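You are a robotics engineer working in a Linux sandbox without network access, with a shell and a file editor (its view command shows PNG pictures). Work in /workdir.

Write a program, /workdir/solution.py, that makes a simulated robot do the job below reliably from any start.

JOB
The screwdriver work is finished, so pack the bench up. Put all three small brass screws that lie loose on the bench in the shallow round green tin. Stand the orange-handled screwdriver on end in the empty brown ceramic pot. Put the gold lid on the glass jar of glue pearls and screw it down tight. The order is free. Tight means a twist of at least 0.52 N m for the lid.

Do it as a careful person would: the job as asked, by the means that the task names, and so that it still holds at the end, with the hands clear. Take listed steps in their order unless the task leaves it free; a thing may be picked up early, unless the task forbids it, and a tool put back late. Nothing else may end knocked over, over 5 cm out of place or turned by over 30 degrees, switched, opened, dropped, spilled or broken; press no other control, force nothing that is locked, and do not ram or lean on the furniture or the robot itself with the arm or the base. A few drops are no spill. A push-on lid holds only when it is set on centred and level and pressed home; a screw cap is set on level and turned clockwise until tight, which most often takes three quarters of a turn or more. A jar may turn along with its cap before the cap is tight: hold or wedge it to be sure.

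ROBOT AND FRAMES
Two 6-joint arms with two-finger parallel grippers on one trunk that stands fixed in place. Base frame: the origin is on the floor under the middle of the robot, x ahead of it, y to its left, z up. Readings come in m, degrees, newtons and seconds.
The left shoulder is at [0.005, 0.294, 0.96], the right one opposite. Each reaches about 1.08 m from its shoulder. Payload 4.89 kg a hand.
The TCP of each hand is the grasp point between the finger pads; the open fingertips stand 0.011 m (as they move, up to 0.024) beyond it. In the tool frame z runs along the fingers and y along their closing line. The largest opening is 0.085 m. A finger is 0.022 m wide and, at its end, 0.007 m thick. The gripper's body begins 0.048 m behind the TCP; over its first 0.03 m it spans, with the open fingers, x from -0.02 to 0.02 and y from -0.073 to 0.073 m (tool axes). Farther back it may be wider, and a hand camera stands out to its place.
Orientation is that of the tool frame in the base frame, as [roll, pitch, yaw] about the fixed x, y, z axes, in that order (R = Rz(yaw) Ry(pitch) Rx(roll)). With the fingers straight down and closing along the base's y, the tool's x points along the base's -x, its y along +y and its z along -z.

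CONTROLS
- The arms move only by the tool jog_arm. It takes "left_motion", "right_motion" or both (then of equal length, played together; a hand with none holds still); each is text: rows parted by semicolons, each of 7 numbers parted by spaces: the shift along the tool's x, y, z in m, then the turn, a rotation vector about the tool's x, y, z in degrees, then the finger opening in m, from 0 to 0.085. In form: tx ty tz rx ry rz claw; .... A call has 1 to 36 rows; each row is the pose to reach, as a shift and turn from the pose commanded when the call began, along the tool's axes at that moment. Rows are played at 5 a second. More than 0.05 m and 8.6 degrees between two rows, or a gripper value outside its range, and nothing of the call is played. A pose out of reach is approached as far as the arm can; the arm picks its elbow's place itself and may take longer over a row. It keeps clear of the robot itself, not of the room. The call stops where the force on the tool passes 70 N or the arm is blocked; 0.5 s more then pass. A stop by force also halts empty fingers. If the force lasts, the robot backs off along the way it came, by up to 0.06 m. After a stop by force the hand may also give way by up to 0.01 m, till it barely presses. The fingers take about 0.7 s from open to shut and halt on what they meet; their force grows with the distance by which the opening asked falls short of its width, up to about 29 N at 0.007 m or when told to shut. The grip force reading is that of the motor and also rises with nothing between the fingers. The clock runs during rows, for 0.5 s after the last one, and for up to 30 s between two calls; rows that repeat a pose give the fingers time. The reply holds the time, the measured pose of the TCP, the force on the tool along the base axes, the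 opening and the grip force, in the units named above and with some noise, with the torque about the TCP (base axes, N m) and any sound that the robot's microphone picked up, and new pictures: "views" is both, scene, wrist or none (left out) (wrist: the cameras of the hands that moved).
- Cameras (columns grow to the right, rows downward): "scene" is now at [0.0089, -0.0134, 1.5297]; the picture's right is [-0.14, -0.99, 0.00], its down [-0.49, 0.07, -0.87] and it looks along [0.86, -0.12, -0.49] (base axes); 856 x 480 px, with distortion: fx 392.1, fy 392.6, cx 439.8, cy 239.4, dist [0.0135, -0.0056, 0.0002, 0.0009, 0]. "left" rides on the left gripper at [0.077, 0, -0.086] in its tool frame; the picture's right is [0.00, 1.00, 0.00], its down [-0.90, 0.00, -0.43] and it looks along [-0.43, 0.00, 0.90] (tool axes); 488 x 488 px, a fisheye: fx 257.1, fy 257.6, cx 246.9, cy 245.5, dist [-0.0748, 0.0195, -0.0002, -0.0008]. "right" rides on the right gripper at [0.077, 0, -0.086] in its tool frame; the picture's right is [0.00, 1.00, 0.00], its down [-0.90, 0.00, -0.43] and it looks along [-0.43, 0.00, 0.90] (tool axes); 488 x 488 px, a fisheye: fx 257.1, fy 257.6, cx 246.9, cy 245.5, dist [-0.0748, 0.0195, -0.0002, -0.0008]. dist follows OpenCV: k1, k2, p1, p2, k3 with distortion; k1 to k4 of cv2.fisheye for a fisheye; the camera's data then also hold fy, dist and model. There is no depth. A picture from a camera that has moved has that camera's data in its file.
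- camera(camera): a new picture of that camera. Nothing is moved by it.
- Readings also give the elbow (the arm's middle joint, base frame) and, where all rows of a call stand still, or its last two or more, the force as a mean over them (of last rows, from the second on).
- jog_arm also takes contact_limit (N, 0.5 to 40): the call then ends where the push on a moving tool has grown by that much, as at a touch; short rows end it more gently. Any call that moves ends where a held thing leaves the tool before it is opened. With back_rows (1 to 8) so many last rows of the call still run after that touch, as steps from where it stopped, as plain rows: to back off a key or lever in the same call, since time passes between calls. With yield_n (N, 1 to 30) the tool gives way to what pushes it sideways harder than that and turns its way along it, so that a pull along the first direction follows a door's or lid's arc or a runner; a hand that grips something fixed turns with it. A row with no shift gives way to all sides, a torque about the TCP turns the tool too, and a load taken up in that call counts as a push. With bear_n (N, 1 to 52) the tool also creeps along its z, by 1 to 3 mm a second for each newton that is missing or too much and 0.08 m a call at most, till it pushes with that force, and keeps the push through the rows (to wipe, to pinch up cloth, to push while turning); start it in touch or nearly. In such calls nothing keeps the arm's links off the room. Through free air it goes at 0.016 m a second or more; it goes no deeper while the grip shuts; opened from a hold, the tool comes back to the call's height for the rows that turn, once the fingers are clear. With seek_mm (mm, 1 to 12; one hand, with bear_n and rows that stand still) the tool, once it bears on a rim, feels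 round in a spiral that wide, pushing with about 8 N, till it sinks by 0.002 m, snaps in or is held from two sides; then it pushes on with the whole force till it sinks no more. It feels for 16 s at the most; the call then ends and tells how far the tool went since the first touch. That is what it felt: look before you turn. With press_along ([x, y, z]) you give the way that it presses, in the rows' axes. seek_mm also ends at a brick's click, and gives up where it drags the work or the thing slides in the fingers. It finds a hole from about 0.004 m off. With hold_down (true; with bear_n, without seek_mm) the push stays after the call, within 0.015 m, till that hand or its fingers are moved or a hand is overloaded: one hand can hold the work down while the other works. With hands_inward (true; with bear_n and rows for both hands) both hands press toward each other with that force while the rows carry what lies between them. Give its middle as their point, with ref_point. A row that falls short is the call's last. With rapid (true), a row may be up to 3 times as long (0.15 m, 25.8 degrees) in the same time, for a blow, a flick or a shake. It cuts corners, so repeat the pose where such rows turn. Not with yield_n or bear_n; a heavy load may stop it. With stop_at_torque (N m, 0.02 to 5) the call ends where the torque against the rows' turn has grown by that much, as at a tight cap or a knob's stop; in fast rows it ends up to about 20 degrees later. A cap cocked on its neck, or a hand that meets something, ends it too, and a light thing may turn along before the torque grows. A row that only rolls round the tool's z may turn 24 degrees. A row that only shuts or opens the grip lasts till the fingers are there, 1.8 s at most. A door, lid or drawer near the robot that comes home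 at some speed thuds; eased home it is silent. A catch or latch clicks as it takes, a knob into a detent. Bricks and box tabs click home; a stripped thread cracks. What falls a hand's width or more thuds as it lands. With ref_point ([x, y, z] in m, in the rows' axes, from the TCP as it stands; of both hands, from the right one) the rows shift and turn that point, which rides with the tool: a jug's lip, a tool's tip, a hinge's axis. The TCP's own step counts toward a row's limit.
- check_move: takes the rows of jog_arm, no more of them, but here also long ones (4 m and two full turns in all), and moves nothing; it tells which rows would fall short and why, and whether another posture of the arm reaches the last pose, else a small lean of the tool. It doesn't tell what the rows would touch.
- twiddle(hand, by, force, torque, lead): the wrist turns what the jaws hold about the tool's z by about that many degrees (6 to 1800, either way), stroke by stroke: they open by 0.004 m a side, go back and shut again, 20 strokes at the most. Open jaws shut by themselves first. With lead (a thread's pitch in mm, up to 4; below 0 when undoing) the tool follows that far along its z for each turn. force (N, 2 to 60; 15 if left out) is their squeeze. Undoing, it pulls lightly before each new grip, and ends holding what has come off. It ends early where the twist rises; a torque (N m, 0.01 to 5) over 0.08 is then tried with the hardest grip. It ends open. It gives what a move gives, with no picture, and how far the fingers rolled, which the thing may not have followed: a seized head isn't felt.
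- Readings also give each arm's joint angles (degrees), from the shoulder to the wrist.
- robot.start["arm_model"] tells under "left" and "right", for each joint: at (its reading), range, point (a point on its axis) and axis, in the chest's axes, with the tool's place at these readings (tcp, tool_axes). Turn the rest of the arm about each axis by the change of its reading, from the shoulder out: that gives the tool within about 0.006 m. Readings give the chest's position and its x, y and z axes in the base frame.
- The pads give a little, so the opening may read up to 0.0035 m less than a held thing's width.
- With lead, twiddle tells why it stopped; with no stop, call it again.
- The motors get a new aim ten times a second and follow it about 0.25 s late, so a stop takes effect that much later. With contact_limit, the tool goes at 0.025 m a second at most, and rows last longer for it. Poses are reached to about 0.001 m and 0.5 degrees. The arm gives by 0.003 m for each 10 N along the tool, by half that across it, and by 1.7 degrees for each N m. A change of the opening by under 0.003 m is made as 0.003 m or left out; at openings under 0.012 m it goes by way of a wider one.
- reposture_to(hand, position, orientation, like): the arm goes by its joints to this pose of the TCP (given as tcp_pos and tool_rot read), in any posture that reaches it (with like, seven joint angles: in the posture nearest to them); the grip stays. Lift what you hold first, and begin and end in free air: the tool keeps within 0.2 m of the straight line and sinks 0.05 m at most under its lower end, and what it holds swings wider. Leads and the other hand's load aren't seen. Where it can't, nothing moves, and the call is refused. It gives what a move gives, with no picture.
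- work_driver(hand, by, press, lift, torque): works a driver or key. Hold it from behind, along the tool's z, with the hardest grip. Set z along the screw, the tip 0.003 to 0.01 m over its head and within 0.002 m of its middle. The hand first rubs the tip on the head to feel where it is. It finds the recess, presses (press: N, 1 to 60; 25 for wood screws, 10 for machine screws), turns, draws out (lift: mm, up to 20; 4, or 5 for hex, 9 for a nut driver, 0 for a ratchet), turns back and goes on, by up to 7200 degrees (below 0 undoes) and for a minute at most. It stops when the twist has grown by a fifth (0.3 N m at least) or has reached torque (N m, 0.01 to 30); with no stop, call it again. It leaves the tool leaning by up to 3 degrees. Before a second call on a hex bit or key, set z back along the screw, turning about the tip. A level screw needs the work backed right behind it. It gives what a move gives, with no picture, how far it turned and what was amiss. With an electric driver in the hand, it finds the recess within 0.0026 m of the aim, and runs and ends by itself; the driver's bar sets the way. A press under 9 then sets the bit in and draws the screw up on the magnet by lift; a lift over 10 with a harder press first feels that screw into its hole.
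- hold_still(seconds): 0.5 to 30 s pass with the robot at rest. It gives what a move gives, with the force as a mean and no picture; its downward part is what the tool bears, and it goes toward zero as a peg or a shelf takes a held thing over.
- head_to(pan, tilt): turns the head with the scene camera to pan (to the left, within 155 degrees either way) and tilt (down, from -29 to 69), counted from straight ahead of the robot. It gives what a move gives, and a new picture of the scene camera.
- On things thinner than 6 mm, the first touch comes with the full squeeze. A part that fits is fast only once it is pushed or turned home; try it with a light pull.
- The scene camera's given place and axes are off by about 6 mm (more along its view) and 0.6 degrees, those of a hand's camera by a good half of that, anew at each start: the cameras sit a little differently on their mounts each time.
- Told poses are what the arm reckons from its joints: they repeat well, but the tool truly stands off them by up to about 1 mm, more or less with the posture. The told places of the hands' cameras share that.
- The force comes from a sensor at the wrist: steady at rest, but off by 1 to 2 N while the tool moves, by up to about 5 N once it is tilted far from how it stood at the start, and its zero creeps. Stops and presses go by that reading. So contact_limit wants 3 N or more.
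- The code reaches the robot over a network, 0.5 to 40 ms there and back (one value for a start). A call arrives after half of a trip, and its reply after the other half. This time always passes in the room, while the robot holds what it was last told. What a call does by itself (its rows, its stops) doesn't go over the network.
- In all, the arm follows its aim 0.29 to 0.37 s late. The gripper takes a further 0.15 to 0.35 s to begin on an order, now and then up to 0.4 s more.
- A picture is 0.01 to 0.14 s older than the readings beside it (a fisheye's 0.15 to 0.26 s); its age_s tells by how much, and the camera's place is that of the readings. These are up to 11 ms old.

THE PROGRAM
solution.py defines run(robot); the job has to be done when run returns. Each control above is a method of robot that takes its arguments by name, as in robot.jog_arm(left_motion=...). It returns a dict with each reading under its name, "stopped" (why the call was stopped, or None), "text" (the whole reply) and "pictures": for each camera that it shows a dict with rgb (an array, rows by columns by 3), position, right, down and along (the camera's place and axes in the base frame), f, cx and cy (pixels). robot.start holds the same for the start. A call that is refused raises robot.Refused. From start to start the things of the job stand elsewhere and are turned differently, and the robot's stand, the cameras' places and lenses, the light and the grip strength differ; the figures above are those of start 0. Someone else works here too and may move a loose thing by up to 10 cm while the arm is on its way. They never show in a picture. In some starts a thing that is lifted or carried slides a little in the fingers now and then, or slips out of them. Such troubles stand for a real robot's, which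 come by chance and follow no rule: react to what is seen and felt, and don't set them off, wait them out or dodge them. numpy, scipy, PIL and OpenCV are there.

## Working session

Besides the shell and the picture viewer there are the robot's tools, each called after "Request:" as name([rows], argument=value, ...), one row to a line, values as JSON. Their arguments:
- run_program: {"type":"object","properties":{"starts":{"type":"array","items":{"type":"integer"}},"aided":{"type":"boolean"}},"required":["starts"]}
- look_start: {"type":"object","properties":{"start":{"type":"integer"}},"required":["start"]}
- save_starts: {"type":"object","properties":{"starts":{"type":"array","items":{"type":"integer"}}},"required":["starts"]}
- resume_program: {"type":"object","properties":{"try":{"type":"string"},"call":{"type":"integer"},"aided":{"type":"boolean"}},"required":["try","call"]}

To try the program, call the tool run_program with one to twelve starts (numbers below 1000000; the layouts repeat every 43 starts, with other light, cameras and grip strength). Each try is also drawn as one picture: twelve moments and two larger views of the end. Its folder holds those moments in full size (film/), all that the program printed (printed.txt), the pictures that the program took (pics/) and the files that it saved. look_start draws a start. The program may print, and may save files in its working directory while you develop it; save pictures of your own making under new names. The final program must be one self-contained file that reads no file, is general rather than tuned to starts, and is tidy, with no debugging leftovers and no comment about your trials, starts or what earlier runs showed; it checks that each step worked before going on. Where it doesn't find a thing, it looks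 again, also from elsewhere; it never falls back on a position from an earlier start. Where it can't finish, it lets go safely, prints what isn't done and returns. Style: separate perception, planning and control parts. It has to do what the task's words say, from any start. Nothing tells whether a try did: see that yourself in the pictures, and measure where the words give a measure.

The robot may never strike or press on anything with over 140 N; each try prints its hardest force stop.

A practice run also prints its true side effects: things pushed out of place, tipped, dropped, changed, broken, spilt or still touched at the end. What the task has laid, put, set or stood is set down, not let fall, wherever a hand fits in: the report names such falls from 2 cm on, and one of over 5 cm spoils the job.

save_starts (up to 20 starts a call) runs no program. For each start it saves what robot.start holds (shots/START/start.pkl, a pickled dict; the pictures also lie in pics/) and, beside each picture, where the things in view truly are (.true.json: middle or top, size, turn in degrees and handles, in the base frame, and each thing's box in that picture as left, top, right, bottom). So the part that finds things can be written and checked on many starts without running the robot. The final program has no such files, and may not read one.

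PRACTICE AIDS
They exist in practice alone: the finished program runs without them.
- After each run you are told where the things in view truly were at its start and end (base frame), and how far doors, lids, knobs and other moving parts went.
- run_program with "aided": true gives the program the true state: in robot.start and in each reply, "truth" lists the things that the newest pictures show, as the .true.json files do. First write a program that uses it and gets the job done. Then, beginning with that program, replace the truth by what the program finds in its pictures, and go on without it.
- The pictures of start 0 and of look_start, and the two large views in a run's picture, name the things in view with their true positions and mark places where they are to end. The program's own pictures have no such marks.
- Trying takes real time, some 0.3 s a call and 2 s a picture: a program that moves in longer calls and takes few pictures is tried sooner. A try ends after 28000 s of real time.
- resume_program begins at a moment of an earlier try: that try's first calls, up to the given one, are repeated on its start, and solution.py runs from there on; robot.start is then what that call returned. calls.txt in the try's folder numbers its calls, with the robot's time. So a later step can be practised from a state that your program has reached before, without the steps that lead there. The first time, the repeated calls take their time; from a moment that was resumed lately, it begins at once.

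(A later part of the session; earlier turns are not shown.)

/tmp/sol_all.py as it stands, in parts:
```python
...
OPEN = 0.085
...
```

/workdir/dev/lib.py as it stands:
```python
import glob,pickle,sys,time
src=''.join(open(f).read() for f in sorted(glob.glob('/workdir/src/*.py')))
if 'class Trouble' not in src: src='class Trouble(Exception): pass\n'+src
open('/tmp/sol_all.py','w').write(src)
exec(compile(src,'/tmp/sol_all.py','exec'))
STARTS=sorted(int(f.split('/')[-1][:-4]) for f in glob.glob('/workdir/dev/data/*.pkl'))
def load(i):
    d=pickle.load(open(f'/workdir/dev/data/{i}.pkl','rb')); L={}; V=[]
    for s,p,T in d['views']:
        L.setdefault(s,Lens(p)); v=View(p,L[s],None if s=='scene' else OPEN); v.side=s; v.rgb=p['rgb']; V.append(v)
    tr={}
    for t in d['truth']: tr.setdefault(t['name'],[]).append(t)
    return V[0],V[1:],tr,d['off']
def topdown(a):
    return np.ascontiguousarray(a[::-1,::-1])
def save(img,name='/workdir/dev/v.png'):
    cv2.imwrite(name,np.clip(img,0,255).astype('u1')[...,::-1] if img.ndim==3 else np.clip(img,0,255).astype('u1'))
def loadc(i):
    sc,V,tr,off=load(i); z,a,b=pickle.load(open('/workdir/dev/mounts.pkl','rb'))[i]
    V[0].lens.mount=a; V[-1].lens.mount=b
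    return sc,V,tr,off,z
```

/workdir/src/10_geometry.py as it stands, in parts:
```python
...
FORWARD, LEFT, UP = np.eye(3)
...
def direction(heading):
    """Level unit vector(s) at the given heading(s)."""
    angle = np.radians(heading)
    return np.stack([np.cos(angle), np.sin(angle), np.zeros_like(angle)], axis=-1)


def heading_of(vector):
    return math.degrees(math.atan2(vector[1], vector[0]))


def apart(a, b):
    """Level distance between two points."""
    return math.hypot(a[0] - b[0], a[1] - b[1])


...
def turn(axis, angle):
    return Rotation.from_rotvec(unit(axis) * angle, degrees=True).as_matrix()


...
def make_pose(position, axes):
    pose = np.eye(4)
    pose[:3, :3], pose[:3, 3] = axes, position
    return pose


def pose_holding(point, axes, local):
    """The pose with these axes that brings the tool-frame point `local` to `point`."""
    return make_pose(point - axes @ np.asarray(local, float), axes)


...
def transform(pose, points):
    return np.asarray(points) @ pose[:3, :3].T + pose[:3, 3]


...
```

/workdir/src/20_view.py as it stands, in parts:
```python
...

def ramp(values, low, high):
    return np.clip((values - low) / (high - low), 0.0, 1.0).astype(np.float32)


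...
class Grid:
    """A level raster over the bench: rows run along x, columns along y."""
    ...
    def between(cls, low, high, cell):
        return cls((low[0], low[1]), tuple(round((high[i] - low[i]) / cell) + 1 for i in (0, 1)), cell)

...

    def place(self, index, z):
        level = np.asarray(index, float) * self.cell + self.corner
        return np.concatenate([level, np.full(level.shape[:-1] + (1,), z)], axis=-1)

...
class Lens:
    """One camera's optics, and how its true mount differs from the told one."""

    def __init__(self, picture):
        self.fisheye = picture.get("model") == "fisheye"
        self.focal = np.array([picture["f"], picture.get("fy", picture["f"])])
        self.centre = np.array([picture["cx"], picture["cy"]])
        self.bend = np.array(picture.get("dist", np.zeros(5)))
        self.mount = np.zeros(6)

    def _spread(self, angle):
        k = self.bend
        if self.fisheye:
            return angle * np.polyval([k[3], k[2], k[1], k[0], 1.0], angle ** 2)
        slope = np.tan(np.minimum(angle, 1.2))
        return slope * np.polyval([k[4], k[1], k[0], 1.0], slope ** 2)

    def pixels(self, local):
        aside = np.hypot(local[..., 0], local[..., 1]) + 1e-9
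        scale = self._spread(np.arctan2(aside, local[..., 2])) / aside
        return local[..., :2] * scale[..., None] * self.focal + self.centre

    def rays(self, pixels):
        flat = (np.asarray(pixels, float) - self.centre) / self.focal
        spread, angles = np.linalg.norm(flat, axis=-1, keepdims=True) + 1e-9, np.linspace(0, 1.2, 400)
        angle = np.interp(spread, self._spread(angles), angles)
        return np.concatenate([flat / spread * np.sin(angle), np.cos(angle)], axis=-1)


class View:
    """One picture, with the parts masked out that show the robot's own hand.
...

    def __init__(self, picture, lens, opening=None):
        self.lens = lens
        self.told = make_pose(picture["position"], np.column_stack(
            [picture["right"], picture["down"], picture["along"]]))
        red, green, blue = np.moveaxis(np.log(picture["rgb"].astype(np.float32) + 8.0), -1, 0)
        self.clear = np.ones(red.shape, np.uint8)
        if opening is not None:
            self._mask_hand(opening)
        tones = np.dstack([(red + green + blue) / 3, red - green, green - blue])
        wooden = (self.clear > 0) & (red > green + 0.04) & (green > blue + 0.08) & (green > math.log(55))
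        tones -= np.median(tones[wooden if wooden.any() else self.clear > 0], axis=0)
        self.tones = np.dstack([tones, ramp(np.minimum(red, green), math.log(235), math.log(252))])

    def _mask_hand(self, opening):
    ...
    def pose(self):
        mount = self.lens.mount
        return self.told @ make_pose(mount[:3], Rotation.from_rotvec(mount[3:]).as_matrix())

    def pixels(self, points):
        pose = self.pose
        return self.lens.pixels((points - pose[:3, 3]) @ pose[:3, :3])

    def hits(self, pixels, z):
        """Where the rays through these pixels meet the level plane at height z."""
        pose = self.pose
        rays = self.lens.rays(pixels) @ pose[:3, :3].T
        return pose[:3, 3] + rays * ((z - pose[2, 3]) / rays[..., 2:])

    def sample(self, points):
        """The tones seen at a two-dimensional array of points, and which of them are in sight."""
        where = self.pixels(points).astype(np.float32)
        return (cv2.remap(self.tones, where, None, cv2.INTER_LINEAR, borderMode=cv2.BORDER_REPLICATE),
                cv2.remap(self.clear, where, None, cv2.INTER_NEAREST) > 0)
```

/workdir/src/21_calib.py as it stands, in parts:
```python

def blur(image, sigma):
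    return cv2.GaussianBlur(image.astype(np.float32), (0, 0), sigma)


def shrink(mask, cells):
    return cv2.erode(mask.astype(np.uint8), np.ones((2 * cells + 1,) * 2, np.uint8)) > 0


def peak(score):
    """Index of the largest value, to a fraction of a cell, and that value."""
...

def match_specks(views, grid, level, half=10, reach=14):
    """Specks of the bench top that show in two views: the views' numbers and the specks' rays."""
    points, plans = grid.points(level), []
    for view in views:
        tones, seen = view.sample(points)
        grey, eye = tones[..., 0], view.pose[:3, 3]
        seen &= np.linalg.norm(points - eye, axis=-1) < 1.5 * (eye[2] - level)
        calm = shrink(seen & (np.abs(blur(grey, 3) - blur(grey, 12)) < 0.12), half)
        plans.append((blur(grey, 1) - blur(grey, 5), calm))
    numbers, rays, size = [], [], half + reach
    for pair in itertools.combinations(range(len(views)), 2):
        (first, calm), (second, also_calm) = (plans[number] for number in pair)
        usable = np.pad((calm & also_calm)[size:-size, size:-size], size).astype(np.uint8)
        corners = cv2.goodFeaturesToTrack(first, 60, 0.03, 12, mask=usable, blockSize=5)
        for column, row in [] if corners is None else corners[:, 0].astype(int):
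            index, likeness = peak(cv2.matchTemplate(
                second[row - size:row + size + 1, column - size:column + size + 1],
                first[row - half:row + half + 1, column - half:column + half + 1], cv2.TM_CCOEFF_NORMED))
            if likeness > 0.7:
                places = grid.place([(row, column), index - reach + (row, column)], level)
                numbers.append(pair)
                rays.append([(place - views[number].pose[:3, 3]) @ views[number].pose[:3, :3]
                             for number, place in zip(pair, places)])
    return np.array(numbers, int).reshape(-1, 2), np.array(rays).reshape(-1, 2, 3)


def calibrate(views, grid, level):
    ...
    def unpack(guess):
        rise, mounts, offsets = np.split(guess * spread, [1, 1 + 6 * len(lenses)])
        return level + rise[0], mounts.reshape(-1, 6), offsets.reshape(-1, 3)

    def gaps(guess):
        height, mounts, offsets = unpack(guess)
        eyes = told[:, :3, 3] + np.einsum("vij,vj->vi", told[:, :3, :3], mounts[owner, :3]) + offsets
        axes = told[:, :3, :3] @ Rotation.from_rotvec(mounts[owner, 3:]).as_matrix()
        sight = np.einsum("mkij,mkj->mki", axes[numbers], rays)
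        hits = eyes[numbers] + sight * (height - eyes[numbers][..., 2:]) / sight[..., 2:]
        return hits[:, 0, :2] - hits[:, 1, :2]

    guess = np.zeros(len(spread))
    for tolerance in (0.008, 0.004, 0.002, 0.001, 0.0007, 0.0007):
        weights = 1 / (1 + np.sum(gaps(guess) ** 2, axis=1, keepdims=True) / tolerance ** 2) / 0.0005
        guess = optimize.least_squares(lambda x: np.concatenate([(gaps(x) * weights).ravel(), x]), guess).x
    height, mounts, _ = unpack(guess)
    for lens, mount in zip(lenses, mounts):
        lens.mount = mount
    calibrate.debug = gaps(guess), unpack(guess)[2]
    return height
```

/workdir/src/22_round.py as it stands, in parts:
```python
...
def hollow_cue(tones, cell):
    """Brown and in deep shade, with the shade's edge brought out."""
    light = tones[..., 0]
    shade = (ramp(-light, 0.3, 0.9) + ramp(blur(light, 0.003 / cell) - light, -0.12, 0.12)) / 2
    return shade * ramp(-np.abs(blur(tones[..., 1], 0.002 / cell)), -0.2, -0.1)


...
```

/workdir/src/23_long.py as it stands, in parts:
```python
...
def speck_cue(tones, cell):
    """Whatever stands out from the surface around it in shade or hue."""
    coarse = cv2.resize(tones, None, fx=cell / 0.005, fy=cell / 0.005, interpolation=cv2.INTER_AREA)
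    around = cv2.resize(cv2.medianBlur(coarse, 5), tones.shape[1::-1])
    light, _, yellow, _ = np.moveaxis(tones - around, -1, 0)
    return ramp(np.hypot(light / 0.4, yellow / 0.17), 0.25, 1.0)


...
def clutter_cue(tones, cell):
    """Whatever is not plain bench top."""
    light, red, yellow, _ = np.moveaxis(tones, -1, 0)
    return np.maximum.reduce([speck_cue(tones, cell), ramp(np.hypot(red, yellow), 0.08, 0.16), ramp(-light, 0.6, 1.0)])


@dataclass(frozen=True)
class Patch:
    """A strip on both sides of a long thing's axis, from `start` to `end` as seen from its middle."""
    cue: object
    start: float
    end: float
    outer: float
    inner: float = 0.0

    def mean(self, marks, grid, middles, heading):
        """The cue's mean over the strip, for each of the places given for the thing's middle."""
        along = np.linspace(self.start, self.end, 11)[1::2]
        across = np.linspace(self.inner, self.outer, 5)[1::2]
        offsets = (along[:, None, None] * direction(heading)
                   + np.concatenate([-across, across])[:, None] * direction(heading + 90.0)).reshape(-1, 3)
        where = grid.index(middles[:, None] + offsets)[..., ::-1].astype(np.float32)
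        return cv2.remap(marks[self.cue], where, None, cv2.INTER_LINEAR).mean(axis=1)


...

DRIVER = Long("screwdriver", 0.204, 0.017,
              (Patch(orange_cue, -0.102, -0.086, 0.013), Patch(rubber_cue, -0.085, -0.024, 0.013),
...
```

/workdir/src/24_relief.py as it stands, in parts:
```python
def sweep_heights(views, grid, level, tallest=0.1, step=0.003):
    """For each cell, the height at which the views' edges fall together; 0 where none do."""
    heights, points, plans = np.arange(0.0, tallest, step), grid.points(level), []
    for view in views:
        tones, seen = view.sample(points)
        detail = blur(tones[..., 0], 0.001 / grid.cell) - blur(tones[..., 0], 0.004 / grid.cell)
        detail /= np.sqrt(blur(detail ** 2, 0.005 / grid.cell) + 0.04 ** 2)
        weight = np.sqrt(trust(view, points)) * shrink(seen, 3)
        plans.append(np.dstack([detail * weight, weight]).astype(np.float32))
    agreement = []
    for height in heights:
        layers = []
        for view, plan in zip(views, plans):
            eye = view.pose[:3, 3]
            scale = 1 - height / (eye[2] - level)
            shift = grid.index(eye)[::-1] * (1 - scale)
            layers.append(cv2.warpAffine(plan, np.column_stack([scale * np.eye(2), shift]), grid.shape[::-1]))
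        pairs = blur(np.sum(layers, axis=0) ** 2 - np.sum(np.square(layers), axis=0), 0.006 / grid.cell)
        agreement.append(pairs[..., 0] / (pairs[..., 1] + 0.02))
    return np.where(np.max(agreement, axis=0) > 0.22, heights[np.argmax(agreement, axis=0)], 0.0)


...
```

```bash
cd /workdir && rm src/22_round.py src/23_long.py src/24_relief.py && python3 - <<'EOF'
s=open('src/21_calib.py').read()
a=s.index('def blur'); b=s.index('def match_specks')
helpers=s[a:b]; s=s[:a]+s[b:]
s=s.replace("    calibrate.debug = gaps(guess), unpack(guess)[2]\n","")
open('src/21_calib.py','w').write(s)
v=open('src/20_view.py').read()
v=v.replace('@dataclass(frozen=True)\nclass Grid:',helpers+'@dataclass(frozen=True)\nclass Grid:')
a=v.index('    def hits(self'); b=v.index('    def sample(')
v=v[:a]+v[b:]
v+='''
    def trust(self, points):
        """How much this view counts at the points: most where it looks steeply and from near by."""
        sight = self.pose[:3, 3] - points
        distance = np.linalg.norm(sight, axis=-1)
        return (np.maximum(sight[..., 2], 0.0) / distance) ** 3 * (0.25 / distance) ** 2
'''
v=v.replace('''    """One camera's optics, and how its true mount differs from the told one."""
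''','''    """A hand camera's fisheye optics, and how its true mount differs from the told one."""
''')
v=v.replace('''        self.fisheye = picture.get("model") == "fisheye"
''','').replace('picture.get("fy", picture["f"])','picture["fy"]')
v=v.replace('self.bend = np.array(picture.get("dist", np.zeros(5)))','self.bend = [*picture["dist"][3::-1], 1.0]')
a=v.index('        k = self.bend'); b=v.index('    def pixels(self, local)')
v=v[:a]+'        return angle * np.polyval(self.bend, angle ** 2)\n\n'+v[b:]
v=v.replace('opening=None','opening').replace('''        if opening is not None:
            self._mask_hand(opening)''','''        self._mask_hand(opening)''')
open('src/20_view.py','w').write(v)
EOF
cat > src/22_kinds.py <<'EOF'


def green_cue(tones, cell):
    return ramp(-tones[..., 1], 0.16, 0.3)


def gold_cue(tones, cell):
    yellow = ramp(tones[..., 2], 0.04, 0.22) * ramp(-tones[..., 1], -0.14, -0.06)
    return np.maximum(yellow, tones[..., 3])


def hollow_cue(tones, cell):
    """Brown and in deep shade, with the shade's edge brought out."""
    light = tones[..., 0]
    shade = (ramp(-light, 0.3, 0.9) + ramp(blur(light, 0.003 / cell) - light, -0.12, 0.12)) / 2
    return shade * ramp(-np.abs(blur(tones[..., 1], 0.002 / cell)), -0.2, -0.1)


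def orange_cue(tones, cell):
    return ramp(tones[..., 1], 0.1, 0.22)


def rubber_cue(tones, cell):
    return ramp(-tones[..., 2], 0.06, 0.14) * ramp(-tones[..., 0], 0.1, 0.35)


def speck_cue(tones, cell):
    """Whatever stands out from the surface around it in shade or hue."""
    coarse = cv2.resize(tones, None, fx=cell / 0.005, fy=cell / 0.005, interpolation=cv2.INTER_AREA)
    around = cv2.resize(cv2.medianBlur(coarse, 5), tones.shape[1::-1])
    light, _, yellow, _ = np.moveaxis(tones - around, -1, 0)
    return ramp(np.hypot(light / 0.4, yellow / 0.17), 0.25, 1.0)


def brass_cue(tones, cell):
    """Specks with some yellow close by; the glints amid them are filled in."""
    window = np.ones((2 * round(0.0016 / cell) + 1,) * 2, np.uint8)
    yellow = cv2.dilate(blur(tones[..., 2], 0.001 / cell) + tones[..., 3], window)
    return cv2.morphologyEx(speck_cue(tones, cell), cv2.MORPH_CLOSE, window) * ramp(yellow, -0.05, 0.05)


def clutter_cue(tones, cell):
    """Whatever is not plain bench top."""
    light, red, yellow, _ = np.moveaxis(tones, -1, 0)
    foreign = np.maximum(ramp(np.hypot(red, yellow), 0.08, 0.16), ramp(-light, 0.6, 1.0))
    return np.maximum(speck_cue(tones, cell), foreign)


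def merge(views, grid, z, cues):
    """Each cue on the level plane at height z, averaged over the views."""
    points = grid.points(z)
    totals, weights = np.zeros((len(cues), *grid.shape), np.float32), np.full(grid.shape, 0.01, np.float32)
    for view in views:
        tones, seen = view.sample(points)
        weight = view.trust(points) * shrink(seen, 2)
        totals += [weight * cue(tones, grid.cell) for cue in cues]
        weights += weight
    return dict(zip(cues, totals / weights))


@dataclass(frozen=True)
class Round:
    """A kind of upright round thing: its size, and the rings of a cue that mark it at some height.

    Each band is (inner radius, outer radius, weight). A full fit scores about 1.
    """
    name: str
    radius: float
    height: float
    hollow: bool
    marked_at: float
    cue: object
    bands: tuple
    least_fit: float

    def distance(self, local):
        aside = np.hypot(local[..., 0], local[..., 1]) - self.radius
        aside, above = np.abs(aside + 0.002) - 0.002 if self.hollow else aside, local[..., 2] - self.height
        return np.hypot(np.maximum(aside, 0), np.maximum(above, 0)) + np.minimum(np.maximum(aside, above), 0)

    def balls(self):
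        ring = direction(np.arange(0.0, 360.0, 30.0)) * (self.radius - 0.007)
        heights = np.linspace(0.007, self.height - 0.007, math.ceil(self.height / 0.03))
        return np.array([[x, y, z, 0.007] for x, y, _ in ring for z in heights])

    def _fits(self, views, grid, level):
        half = math.ceil(max(outer for _, outer, _ in self.bands) / grid.cell) + 1
        radius = np.hypot(*np.mgrid[-half:half + 1, -half:half + 1]) * grid.cell
        rings = [ramp(np.minimum(radius - inner, outer - radius), -grid.cell / 2, grid.cell / 2)
                 for inner, outer, _ in self.bands]
        kernel = sum(ring / ring.sum() * weight for ring, (*_, weight) in zip(rings, self.bands))
        points = grid.points(level + self.marked_at)
        total, weights = np.zeros(grid.shape), np.full(grid.shape, 0.01)
        for view in views:
            tones, seen = view.sample(points)
            in_sight = cv2.filter2D(seen.astype(np.float32), -1, np.abs(kernel) / np.abs(kernel).sum())
            weight = view.trust(points) * ramp(in_sight, 0.5, 0.9) ** 2
            fit = cv2.filter2D(self.cue(tones, grid.cell) * seen, -1, kernel) / np.maximum(in_sight, 0.7)
            total, weights = total + weight * fit, weights + weight
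        return total / weights

    def sightings(self, views, area, level, allowed):
        """Yields the best place for such a thing among the allowed cells, and the fit there."""
        rough = area.place(peak(self._fits(views, area, level) * allowed)[0], level)
        close = Grid.around(rough, self.radius + 0.025, 0.0005)
        nearby = np.linalg.norm(close.points(level) - rough, axis=-1) < 0.008
        index, fit = peak(self._fits(views, close, level) * nearby)
        yield level_pose(close.place(index, level), 0.0), fit


@dataclass(frozen=True)
class Patch:
    """A strip on both sides of a long thing's axis, from `start` to `end` as seen from its middle."""
    cue: object
    start: float
    end: float
    outer: float
    inner: float = 0.0

    def mean(self, marks, grid, middles, heading):
        """The cue's mean over the strip, for each of the places given for the thing's middle."""
        along = np.linspace(self.start, self.end, 11)[1::2, None, None] * direction(heading)
        across = np.linspace(self.inner, self.outer, 5)[1::2, None] * direction(heading + 90.0)
        offsets = (along + np.vstack([-across, across])).reshape(-1, 3)
        where = grid.index(middles[:, None] + offsets)[..., ::-1].astype(np.float32)
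        return cv2.remap(marks[self.cue], where, None, cv2.INTER_LINEAR).mean(axis=1)


@dataclass(frozen=True)
class Long:
    """A kind of long thing that lies flat: patches that must show their cue, and some that must not.

    `spine` lists (place along the axis, radius); `blank` pairs each patch with its weight.
    """
    name: str
    length: float
    axis_height: float
    spine: tuple
    marked: tuple
    blank: tuple
    least_fit: float

    def balls(self):
        return np.array([[along, 0.0, self.axis_height, radius] for along, radius in self.spine])

    def distance(self, local):
        return np.min([np.linalg.norm(local - ball[:3], axis=-1) - ball[3] for ball in self.balls()], axis=0)

    def _fits(self, marks, grid, middles, headings):
        fits = []
        for heading in headings:
            marked = [patch.mean(marks, grid, middles, heading) for patch in self.marked]
            spoilt = sum(weight * patch.mean(marks, grid, middles, heading) for patch, weight in self.blank)
            fits.append((np.mean(marked, axis=0) + np.min(marked, axis=0)) / 2 - spoilt)
        return np.array(fits)

    def sightings(self, views, area, level, allowed):
        """Yields places for such a thing among the allowed cells, the best first, and their fits."""
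        patches = self.marked + tuple(patch for patch, _ in self.blank)
        marks = merge(views, area, level + self.axis_height, list({patch.cue for patch in patches}))
        marks = {cue: mark * allowed for cue, mark in marks.items()}
        promise = marks[next(patch.cue for patch in self.marked if patch.start < 0 < patch.end)].ravel()
        strongest = np.argsort(promise)[-30000:]
        middles = area.points(level).reshape(-1, 3)[strongest[promise[strongest] > 0.25]]
        if not len(middles):
            return
        step = math.degrees(0.005 / self.length)
        headings = np.arange(0.0, 360.0, step)
        fits = self._fits(marks, area, middles, headings)
        while len(middles):
            row, column = np.unravel_index(np.argmax(fits), fits.shape)
            places = Grid.around(middles[column], 0.003, 0.0005).points(level).reshape(-1, 3)
            turns = headings[row] + np.linspace(-step, step, 13)
            fine = self._fits(marks, area, places, turns)
            row, column = np.unravel_index(np.argmax(fine), fine.shape)
            frame = level_pose(places[column], turns[row])
            yield frame, float(fine[row, column])
            along, across, _ = transform(np.linalg.inv(frame), middles).T
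            others = np.hypot(along / 0.8, across / 0.3) > self.length
            middles, fits = middles[others], fits[:, others]


TIN = Round("tin", 0.044, 0.02, True, 0.02, green_cue,
            ((0.0, 0.038, 0.3), (0.038, 0.044, 0.7), (0.044, 0.05, -0.7), (0.05, 0.06, -0.3)), 0.45)
POT = Round("pot", 0.03, 0.085, True, 0.085, hollow_cue,
            ((0.0, 0.023, 0.4), (0.023, 0.026, 0.9), (0.026, 0.029, -1.3)), 0.5)
JAR = Round("jar", 0.034, 0.108, False, 0.092, gold_cue,
            ((0.021, 0.0255, -0.7), (0.0258, 0.0288, 1.4), (0.029, 0.034, -0.7)), 0.33)
LID = Round("lid", 0.029, 0.015, False, 0.013, gold_cue,
            ((0.0, 0.025, 0.4), (0.025, 0.0285, 0.6), (0.0285, 0.032, -0.6), (0.032, 0.04, -0.4)), 0.38)
SHUT_JAR = replace(LID, name="jar", radius=0.034, height=0.115, marked_at=0.111)
FULL_POT = replace(POT, radius=0.04, height=0.21, hollow=False)
DRIVER = Long("screwdriver", 0.204, 0.0155,
              ((-0.087, 0.015), (-0.07, 0.017), (-0.053, 0.017), (-0.036, 0.015), (-0.022, 0.0135),
               (-0.01, 0.0135), *((along, 0.005) for along in np.linspace(0.01, 0.098, 9))),
              (Patch(orange_cue, -0.102, -0.086, 0.013), Patch(rubber_cue, -0.085, -0.024, 0.013),
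               Patch(orange_cue, -0.023, 0.001, 0.0125), Patch(speck_cue, 0.005, 0.1, 0.0025)),
              ((Patch(orange_cue, -0.084, -0.026, 0.02), 0.3), (Patch(orange_cue, 0.003, 0.012, 0.016), 0.3),
               (Patch(speck_cue, 0.02, 0.1, 0.012, 0.007), 0.4)), 0.33)
SCREW = Long("screw", 0.029, 0.004, ((-0.011, 0.0035), (-0.004, 0.0035), (0.003, 0.004), (0.01, 0.006)),
             (Patch(brass_cue, -0.013, -0.006, 0.0018), Patch(brass_cue, -0.006, 0.001, 0.0022),
              Patch(brass_cue, 0.001, 0.008, 0.0024), Patch(brass_cue, 0.008, 0.013, 0.0045)),
             ((Patch(clutter_cue, -0.016, 0.004, 0.009, 0.0055), 0.45),
              (Patch(clutter_cue, 0.004, 0.016, 0.011, 0.0075), 0.45),
              (Patch(clutter_cue, -0.024, -0.017, 0.004), 0.35), (Patch(clutter_cue, 0.017, 0.024, 0.004), 0.35),
              (Patch(clutter_cue, -0.025, 0.025, 0.022, 0.011), 0.6)), 0.2)
EOF
cat > src/24_bench.py <<'EOF'


@dataclass(eq=False)
class Thing:
    """One thing of the job. Its frame lies under its middle, x along its axis (toward a tip or head)."""
    kind: object
    frame: np.ndarray
    fit: float = 1.0

    @property
    def place(self):
        return self.frame[:3, 3]

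    @property
    def heading(self):
        return heading_of(self.frame[:3, 0])

    def distance(self, points):
        return self.kind.distance(transform(np.linalg.inv(self.frame), points))


def sweep_heights(views, grid, level, tallest=0.1, step=0.003):
    """For each cell, the height at which the views' edges fall together; 0 where none do."""
    heights, points, plans = np.arange(0.0, tallest, step), grid.points(level), []
    for view in views:
        tones, seen = view.sample(points)
        detail = blur(tones[..., 0], 0.001 / grid.cell) - blur(tones[..., 0], 0.004 / grid.cell)
        detail /= np.sqrt(blur(detail ** 2, 0.005 / grid.cell) + 0.04 ** 2)
        weight = np.sqrt(view.trust(points)) * shrink(seen, 3)
        plans.append(np.dstack([detail * weight, weight]).astype(np.float32))
    agreement = []
    for height in heights:
        layers = []
        for view, plan in zip(views, plans):
            eye = view.pose[:3, 3]
            scale = 1 - height / (eye[2] - level)
            toward_eye = np.column_stack([scale * np.eye(2), grid.index(eye)[::-1] * (1 - scale)])
            layers.append(cv2.warpAffine(plan, toward_eye, grid.shape[::-1]))
        pairs = blur(np.sum(layers, axis=0) ** 2 - np.sum(np.square(layers), axis=0), 0.006 / grid.cell)
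        agreement.append(pairs[..., 0] / (pairs[..., 1] + 0.02))
    return np.where(np.max(agreement, axis=0) > 0.22, heights[np.argmax(agreement, axis=0)], 0.0)


def smooth_relief(heights, raised, cell):
    """Drops crumbs, fills gaps, and gives each raised cell the median height of those around it."""
    raised = ndimage.binary_opening(raised, np.ones((3, 3)))
    window, median = round(0.04 / cell), np.zeros(heights.shape)
    count = ndimage.uniform_filter(raised.astype(float), window)
    for height in np.unique(heights[raised]):
        as_high = ndimage.uniform_filter((raised & (heights >= height)).astype(float), window)
        median[as_high > 0.5 * count + 1e-6] = height
    filled = ndimage.binary_fill_holes(ndimage.binary_closing(raised, np.ones((window // 3,) * 2)))
    pieces, _ = ndimage.label(filled)
    return median * filled * (np.bincount(pieces.ravel())[pieces] * cell ** 2 > 0.0006)


class Bench:
    """What is known of the bench: its top, the fixed clutter on it and the things of the job."""

    AREA = Grid.between((0.52, -0.72), (1.14, 0.56), 0.002)

    def __init__(self):
        self.level, self.edge = ROUGH_BENCH_HEIGHT, self.AREA.corner[0]
        self.relief = np.zeros(self.AREA.shape)
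        self.things = []

    def all_of(self, kind):
        return [thing for thing in self.things if thing.kind.name == kind.name]

    def clearance(self, points, but=()):
        """Distance from the points to the nearest thing of the job."""
        distances = [thing.distance(points) for thing in self.things if thing not in but]
        return np.min(distances + [np.ones(points.shape[:-1])], axis=0)

    def covered(self, points, margin):
        """Which points of the top lie under or within `margin` of a thing other than a screw."""
        covered = np.zeros(points.shape[:-1], bool)
        for thing in self.things:
            if isinstance(thing.kind, Round):
                covered |= np.linalg.norm((points - thing.place)[..., :2], axis=-1) < thing.kind.radius + margin
            elif thing.kind is DRIVER:
                covered |= thing.distance(points + DRIVER.axis_height * UP) < margin
        return covered

    def relief_at(self, points):
        return ndimage.map_coordinates(self.relief, np.moveaxis(self.AREA.index(points), -1, 0), order=0)

    def calibrate(self, views):
        self.level = calibrate(views, self.AREA.with_cell(0.001), self.level)

    def map_clutter(self, views):
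        points, cell = self.AREA.points(self.level), self.AREA.cell
        clutter = merge(views, self.AREA, self.level, [clutter_cue])[clutter_cue]
        in_view = np.any([view.sample(points)[1] for view in views], axis=0)
        self.edge = points[np.argmax(np.median(np.where(in_view, clutter, 1.0), axis=1) < 0.3), 0, 0]
        heights = sweep_heights(views, self.AREA, self.level)
        raised = (heights > 0.005) & (blur(clutter, 0.006 / cell) > 0.22) & (points[..., 0] > self.edge + 0.03)
        self.relief = smooth_relief(heights, raised & ~self.covered(points, 0.015), cell)

    def sight(self, views, kind, near=None, within=0.0):
        """The things of this kind that the views show, anywhere or within a distance of a point."""
        if near is None:
            area = self.AREA.with_cell(0.001) if kind is SCREW else self.AREA
        else:
            area = Grid.around(near, within + (DRIVER.length / 2 if kind is DRIVER else 0.06), 0.001)
        points = area.points(self.level)
        allowed = np.ones(area.shape, bool)
        if kind is SCREW:
            allowed = (points[..., 0] > self.edge + 0.002) & ~self.covered(points, 0.004)
        found = []
        for frame, fit in itertools.islice(kind.sightings(views, area, self.level, allowed), 12):
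            if fit < kind.least_fit:
                break
            on_top = kind is not SCREW or self.relief_at(frame[None, :3, 3])[0] < 0.015
            if on_top and (near is None or apart(frame[:3, 3], near) < within):
                found.append(Thing(kind, frame, fit))
        return sorted(found, key=lambda thing: -thing.fit)


def screws_in(tin, view):
    """The middles of the screws that lie in the tin; screws that touch share one."""
    grid = Grid.around(tin.place, TIN.radius, 0.0005)
    points = grid.points(tin.place[2] + TIN_FLOOR + SCREW.axis_height)
    tones, seen = view.sample(points)
    eye = view.pose[:3, 3]
    at_rim = points + (eye - points) * (tin.place[2] + TIN.height - points[..., 2:]) / (eye[2] - points[..., 2:])
    inside = np.maximum(*(np.linalg.norm((p - tin.place)[..., :2], axis=-1) for p in (points, at_rim))) < 0.04
    brass = seen & inside & (blur(green_cue(tones, grid.cell), 1.5) < 0.5)
    pieces, count = ndimage.label(ndimage.binary_closing(brass, np.ones((5, 5))))
    middles = []
    for piece in range(1, count + 1):
        share = np.sum(pieces == piece) * grid.cell ** 2 / SCREW_AREA
        if share > 0.3:
            middles += [points[pieces == piece].mean(axis=0)] * max(1, round(share))
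    return middles
EOF
python3 - <<'EOF'
s=open('/workdir/src/20_view.py').read()
s=s.replace('''    def place(self, index, z):''','''    def with_cell(self, cell):
        return Grid.between(self.corner, self.place(np.subtract(self.shape, 1), 0.0), cell)

    def place(self, index, z):''')
s=s.replace('''def ramp(values''','''ROUGH_BENCH_HEIGHT = 0.935
TIN_FLOOR = 0.004
POT_FLOOR = 0.006
SCREW_AREA = 0.00017


def ramp(values''')
open('/workdir/src/20_view.py','w').write(s)
s=open('/workdir/src/10_geometry.py').read()
s=s.replace('''def pose_holding(''','''def level_pose(position, heading):
    return make_pose(position, turn(UP, heading))


def pose_holding(''')
open('/workdir/src/10_geometry.py','w').write(s)
s=open('/workdir/dev/lib.py').read()
s=s.replace("""    for s,p,T in d['views']:
        L.setdefault(s,Lens(p)); v=View(p,L[s],None if s=='scene' else OPEN)""","""    V.append(None)
    for s,p,T in d['views'][1:]:
        L.setdefault(s,Lens(p)); v=View(p,L[s],OPEN)""")
open('/workdir/dev/lib.py','w').write(s)
EOF
cat > /tmp/t.py <<'EOF'
exec(open('/workdir/dev/lib.py').read())
import os; os.makedirs('/workdir/dev/benches',exist_ok=True)
N={'tin':'green tin','pot':'brush jar','jar':'jar of glue pearls','lid':'lid','screwdriver':'cross screwdriver','screw':'spare capstan'}
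for i in [i for i in STARTS if i+100 not in STARTS][int(sys.argv[1])::2]:
    sc,V,tr,off,z=loadc(i); B=Bench(); B.level=z; t=time.time(); out=[]
    def rep(f):
        e=min(apart(t['centre'],f.place) for t in tr[N[f.kind.name]])
        return '%.2f'%f.fit+('' if e<0.003 else '[%.0f]'%(e*1e3) if e<0.01 else 'X')
    for k in (TIN,POT,JAR,LID,DRIVER):
        f=B.sight(V,k); B.things+=f[:1]; out.append(k.name[:3]+' '+' '.join(map(rep,f)))
    B.map_clutter(V); f=B.sight(V,SCREW); B.things+=f
    print(i,' '.join(out),'|',' '.join(map(rep,f)),'edge %.3f'%(B.edge-off[0]),'%.0fs'%(time.time()-t))
    pickle.dump((B.level,B.edge,B.relief),open(f'/workdir/dev/benches/{i%100}.pkl','wb'))
EOF
export OMP_NUM_THREADS=1; timeout 550 python3 -u /tmp/t.py 0 & timeout 550 python3 -u /tmp/t.py 1; wait
```

```text
7 tin 0.89 pot 0.99 jar 0.95 lid 0.69 scr 0.65[4] | 0.84 0.84 0.74 0.38X 0.36X 0.33X 0.29X 0.29X 0.28X 0.28X 0.27X 0.26X edge 0.632 39s
3 tin 0.86 pot 0.99 jar 0.78[4] lid 0.71 scr 0.63 | 0.91 0.89 0.85 0.37X 0.37X 0.32X 0.32X 0.31X 0.25X 0.24X edge 0.632 39s
8 tin 0.91 pot 1.06 jar 0.80 lid 0.66 scr 0.63 | 0.84 0.77 0.72 0.40X 0.35X 0.34X 0.33X 0.32X 0.32X 0.31X 0.31X 0.31X edge 0.630 42s
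10 tin 0.83 pot 0.97 jar 0.75 lid 0.75 scr 0.61[4] | 0.69 0.61 0.55 0.51X 0.40X 0.35X 0.32X 0.27X 0.26X 0.25X 0.24X 0.24X edge 0.630 43s
11 tin 0.86 pot 0.94 jar 0.50 lid 0.62 scr 0.61 | 0.94 0.92 0.87 0.76X 0.45X 0.33X 0.32X 0.31X 0.31X 0.30X 0.29X edge 0.632 42s
12 tin 0.86 pot 0.96 jar 0.46 lid 0.70 scr 0.64[5] | 0.77 0.70 0.62 0.35X 0.33X 0.31X 0.29X 0.29X 0.29X 0.27X 0.26X 0.25X edge 0.630 41s
14 tin 0.82 pot 0.99 jar 0.62 lid 0.71 scr 0.59[4] | 0.77[3] 0.69 0.56 0.38X 0.36X 0.33X 0.28X 0.26X 0.26X 0.26X 0.24X edge 0.628 34s
16 tin 0.90 pot 0.94 jar 0.76 lid 0.67 scr 0.65 | 0.89 0.87 0.70 0.45X 0.39X 0.37X 0.37X 0.37X 0.36X 0.36X 0.36X edge 0.630 39s
17 tin 0.87 pot 0.93 jar 0.85 lid 0.78 scr 0.69 | 0.94 0.93[3] 0.69 0.44X 0.34X 0.33X 0.30X 0.30X 0.28X 0.28X 0.25X edge 0.632 33s
18 tin 0.83 pot 0.92 jar 0.85 lid 0.71[3] scr 0.51[5] | 0.89 0.68 0.64 0.30X 0.30X 0.29X 0.26X 0.25X 0.24X 0.23X edge 0.632 31s
20 tin 0.85 pot 0.96 jar 0.64 lid 0.42 scr 0.65 | 0.91 0.71 0.57 0.39X 0.35X 0.34X 0.34X 0.33X 0.33X 0.32X 0.31X 0.31X edge 0.632 25s
22 tin 0.83 pot 0.98 jar 0.67 lid 0.67 scr 0.63 | 0.89 0.82 0.53 0.40X 0.39X 0.37X 0.35X 0.31X 0.30X 0.30X 0.28X 0.25X edge 0.630 24s
25 tin 0.87 pot 1.00 jar 0.82 lid 0.76 scr 0.66 | 0.82 0.77 0.75[5] 0.32X 0.25X 0.25X 0.24X 0.24X 0.23X edge 0.630 26s
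27 tin 0.90 pot 1.06 jar 0.96 lid 0.79 scr 0.66 | 0.93 0.89 0.76 0.43X 0.30X 0.30X 0.29X 0.28X 0.27X edge 0.632 25s
101 tin 0.79 pot 0.95 jar 0.79 lid 0.74 scr 0.55 | 0.74 0.57 0.43[5] 0.35X 0.33X 0.30X 0.25X 0.25X 0.23X edge 0.630 26s
100 tin 0.86 pot 0.97 jar 0.52 lid 0.72 scr 0.62 | 0.83 0.73X 0.73 0.72 0.36X 0.27X 0.27X 0.26X 0.26X 0.25X 0.24X 0.24X edge 0.630 26s
104 tin 0.77 pot 0.82 jar 0.73 lid 0.65 scr 0.55 | 0.67 0.61[4] 0.36X 0.26X 0.24X 0.24X 0.22X 0.20X edge 0.630 26s
102 tin 0.83 pot 0.97 jar 0.89 lid 0.69 scr 0.57 | 0.86 0.80[4] 0.69 0.42X 0.40X 0.39X 0.38X 0.32X 0.31X 0.28X 0.27X 0.26X edge 0.630 27s
115 tin 0.83 pot 0.99 jar 0.73 lid 0.68 scr 0.55 | 0.83 0.72 0.72 0.49X 0.30X 0.25X 0.23X 0.23X 0.22X 0.21X 0.21X 0.20X edge 0.626 24s
105 tin 0.87 pot 1.01 jar 0.72 lid 0.72 scr 0.57[3] | 0.86 0.77 0.41X 0.38[4] 0.34X 0.25X 0.22X 0.21X edge 0.632 24s
123 tin 0.81 pot 0.93 jar 0.64 lid 0.72 scr 0.56 | 0.79 0.77 0.70 0.30X 0.27X 0.22X 0.21X edge 0.632 25s
121 tin 0.79 pot 0.92 jar 0.73 lid 0.60 scr 0.51 | 0.60[3] 0.60 0.52X 0.52 0.50X 0.31X 0.29X 0.26X 0.25X 0.23X 0.22X edge 0.624 26s
128 tin 0.82 pot 1.02 jar 0.83 lid 0.73 scr 0.63 | 0.93 0.82 0.49[5] 0.37X 0.37X 0.26X 0.25X 0.25X 0.23X 0.22X 0.21X edge 0.632 25s
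129 tin 0.81 pot 0.97 jar 0.57 lid 0.76 scr 0.58 | 0.81 0.76 0.73 0.35X 0.27X 0.26X 0.26X 0.26X 0.25X 0.25X 0.24X 0.23X edge 0.626 27s
```

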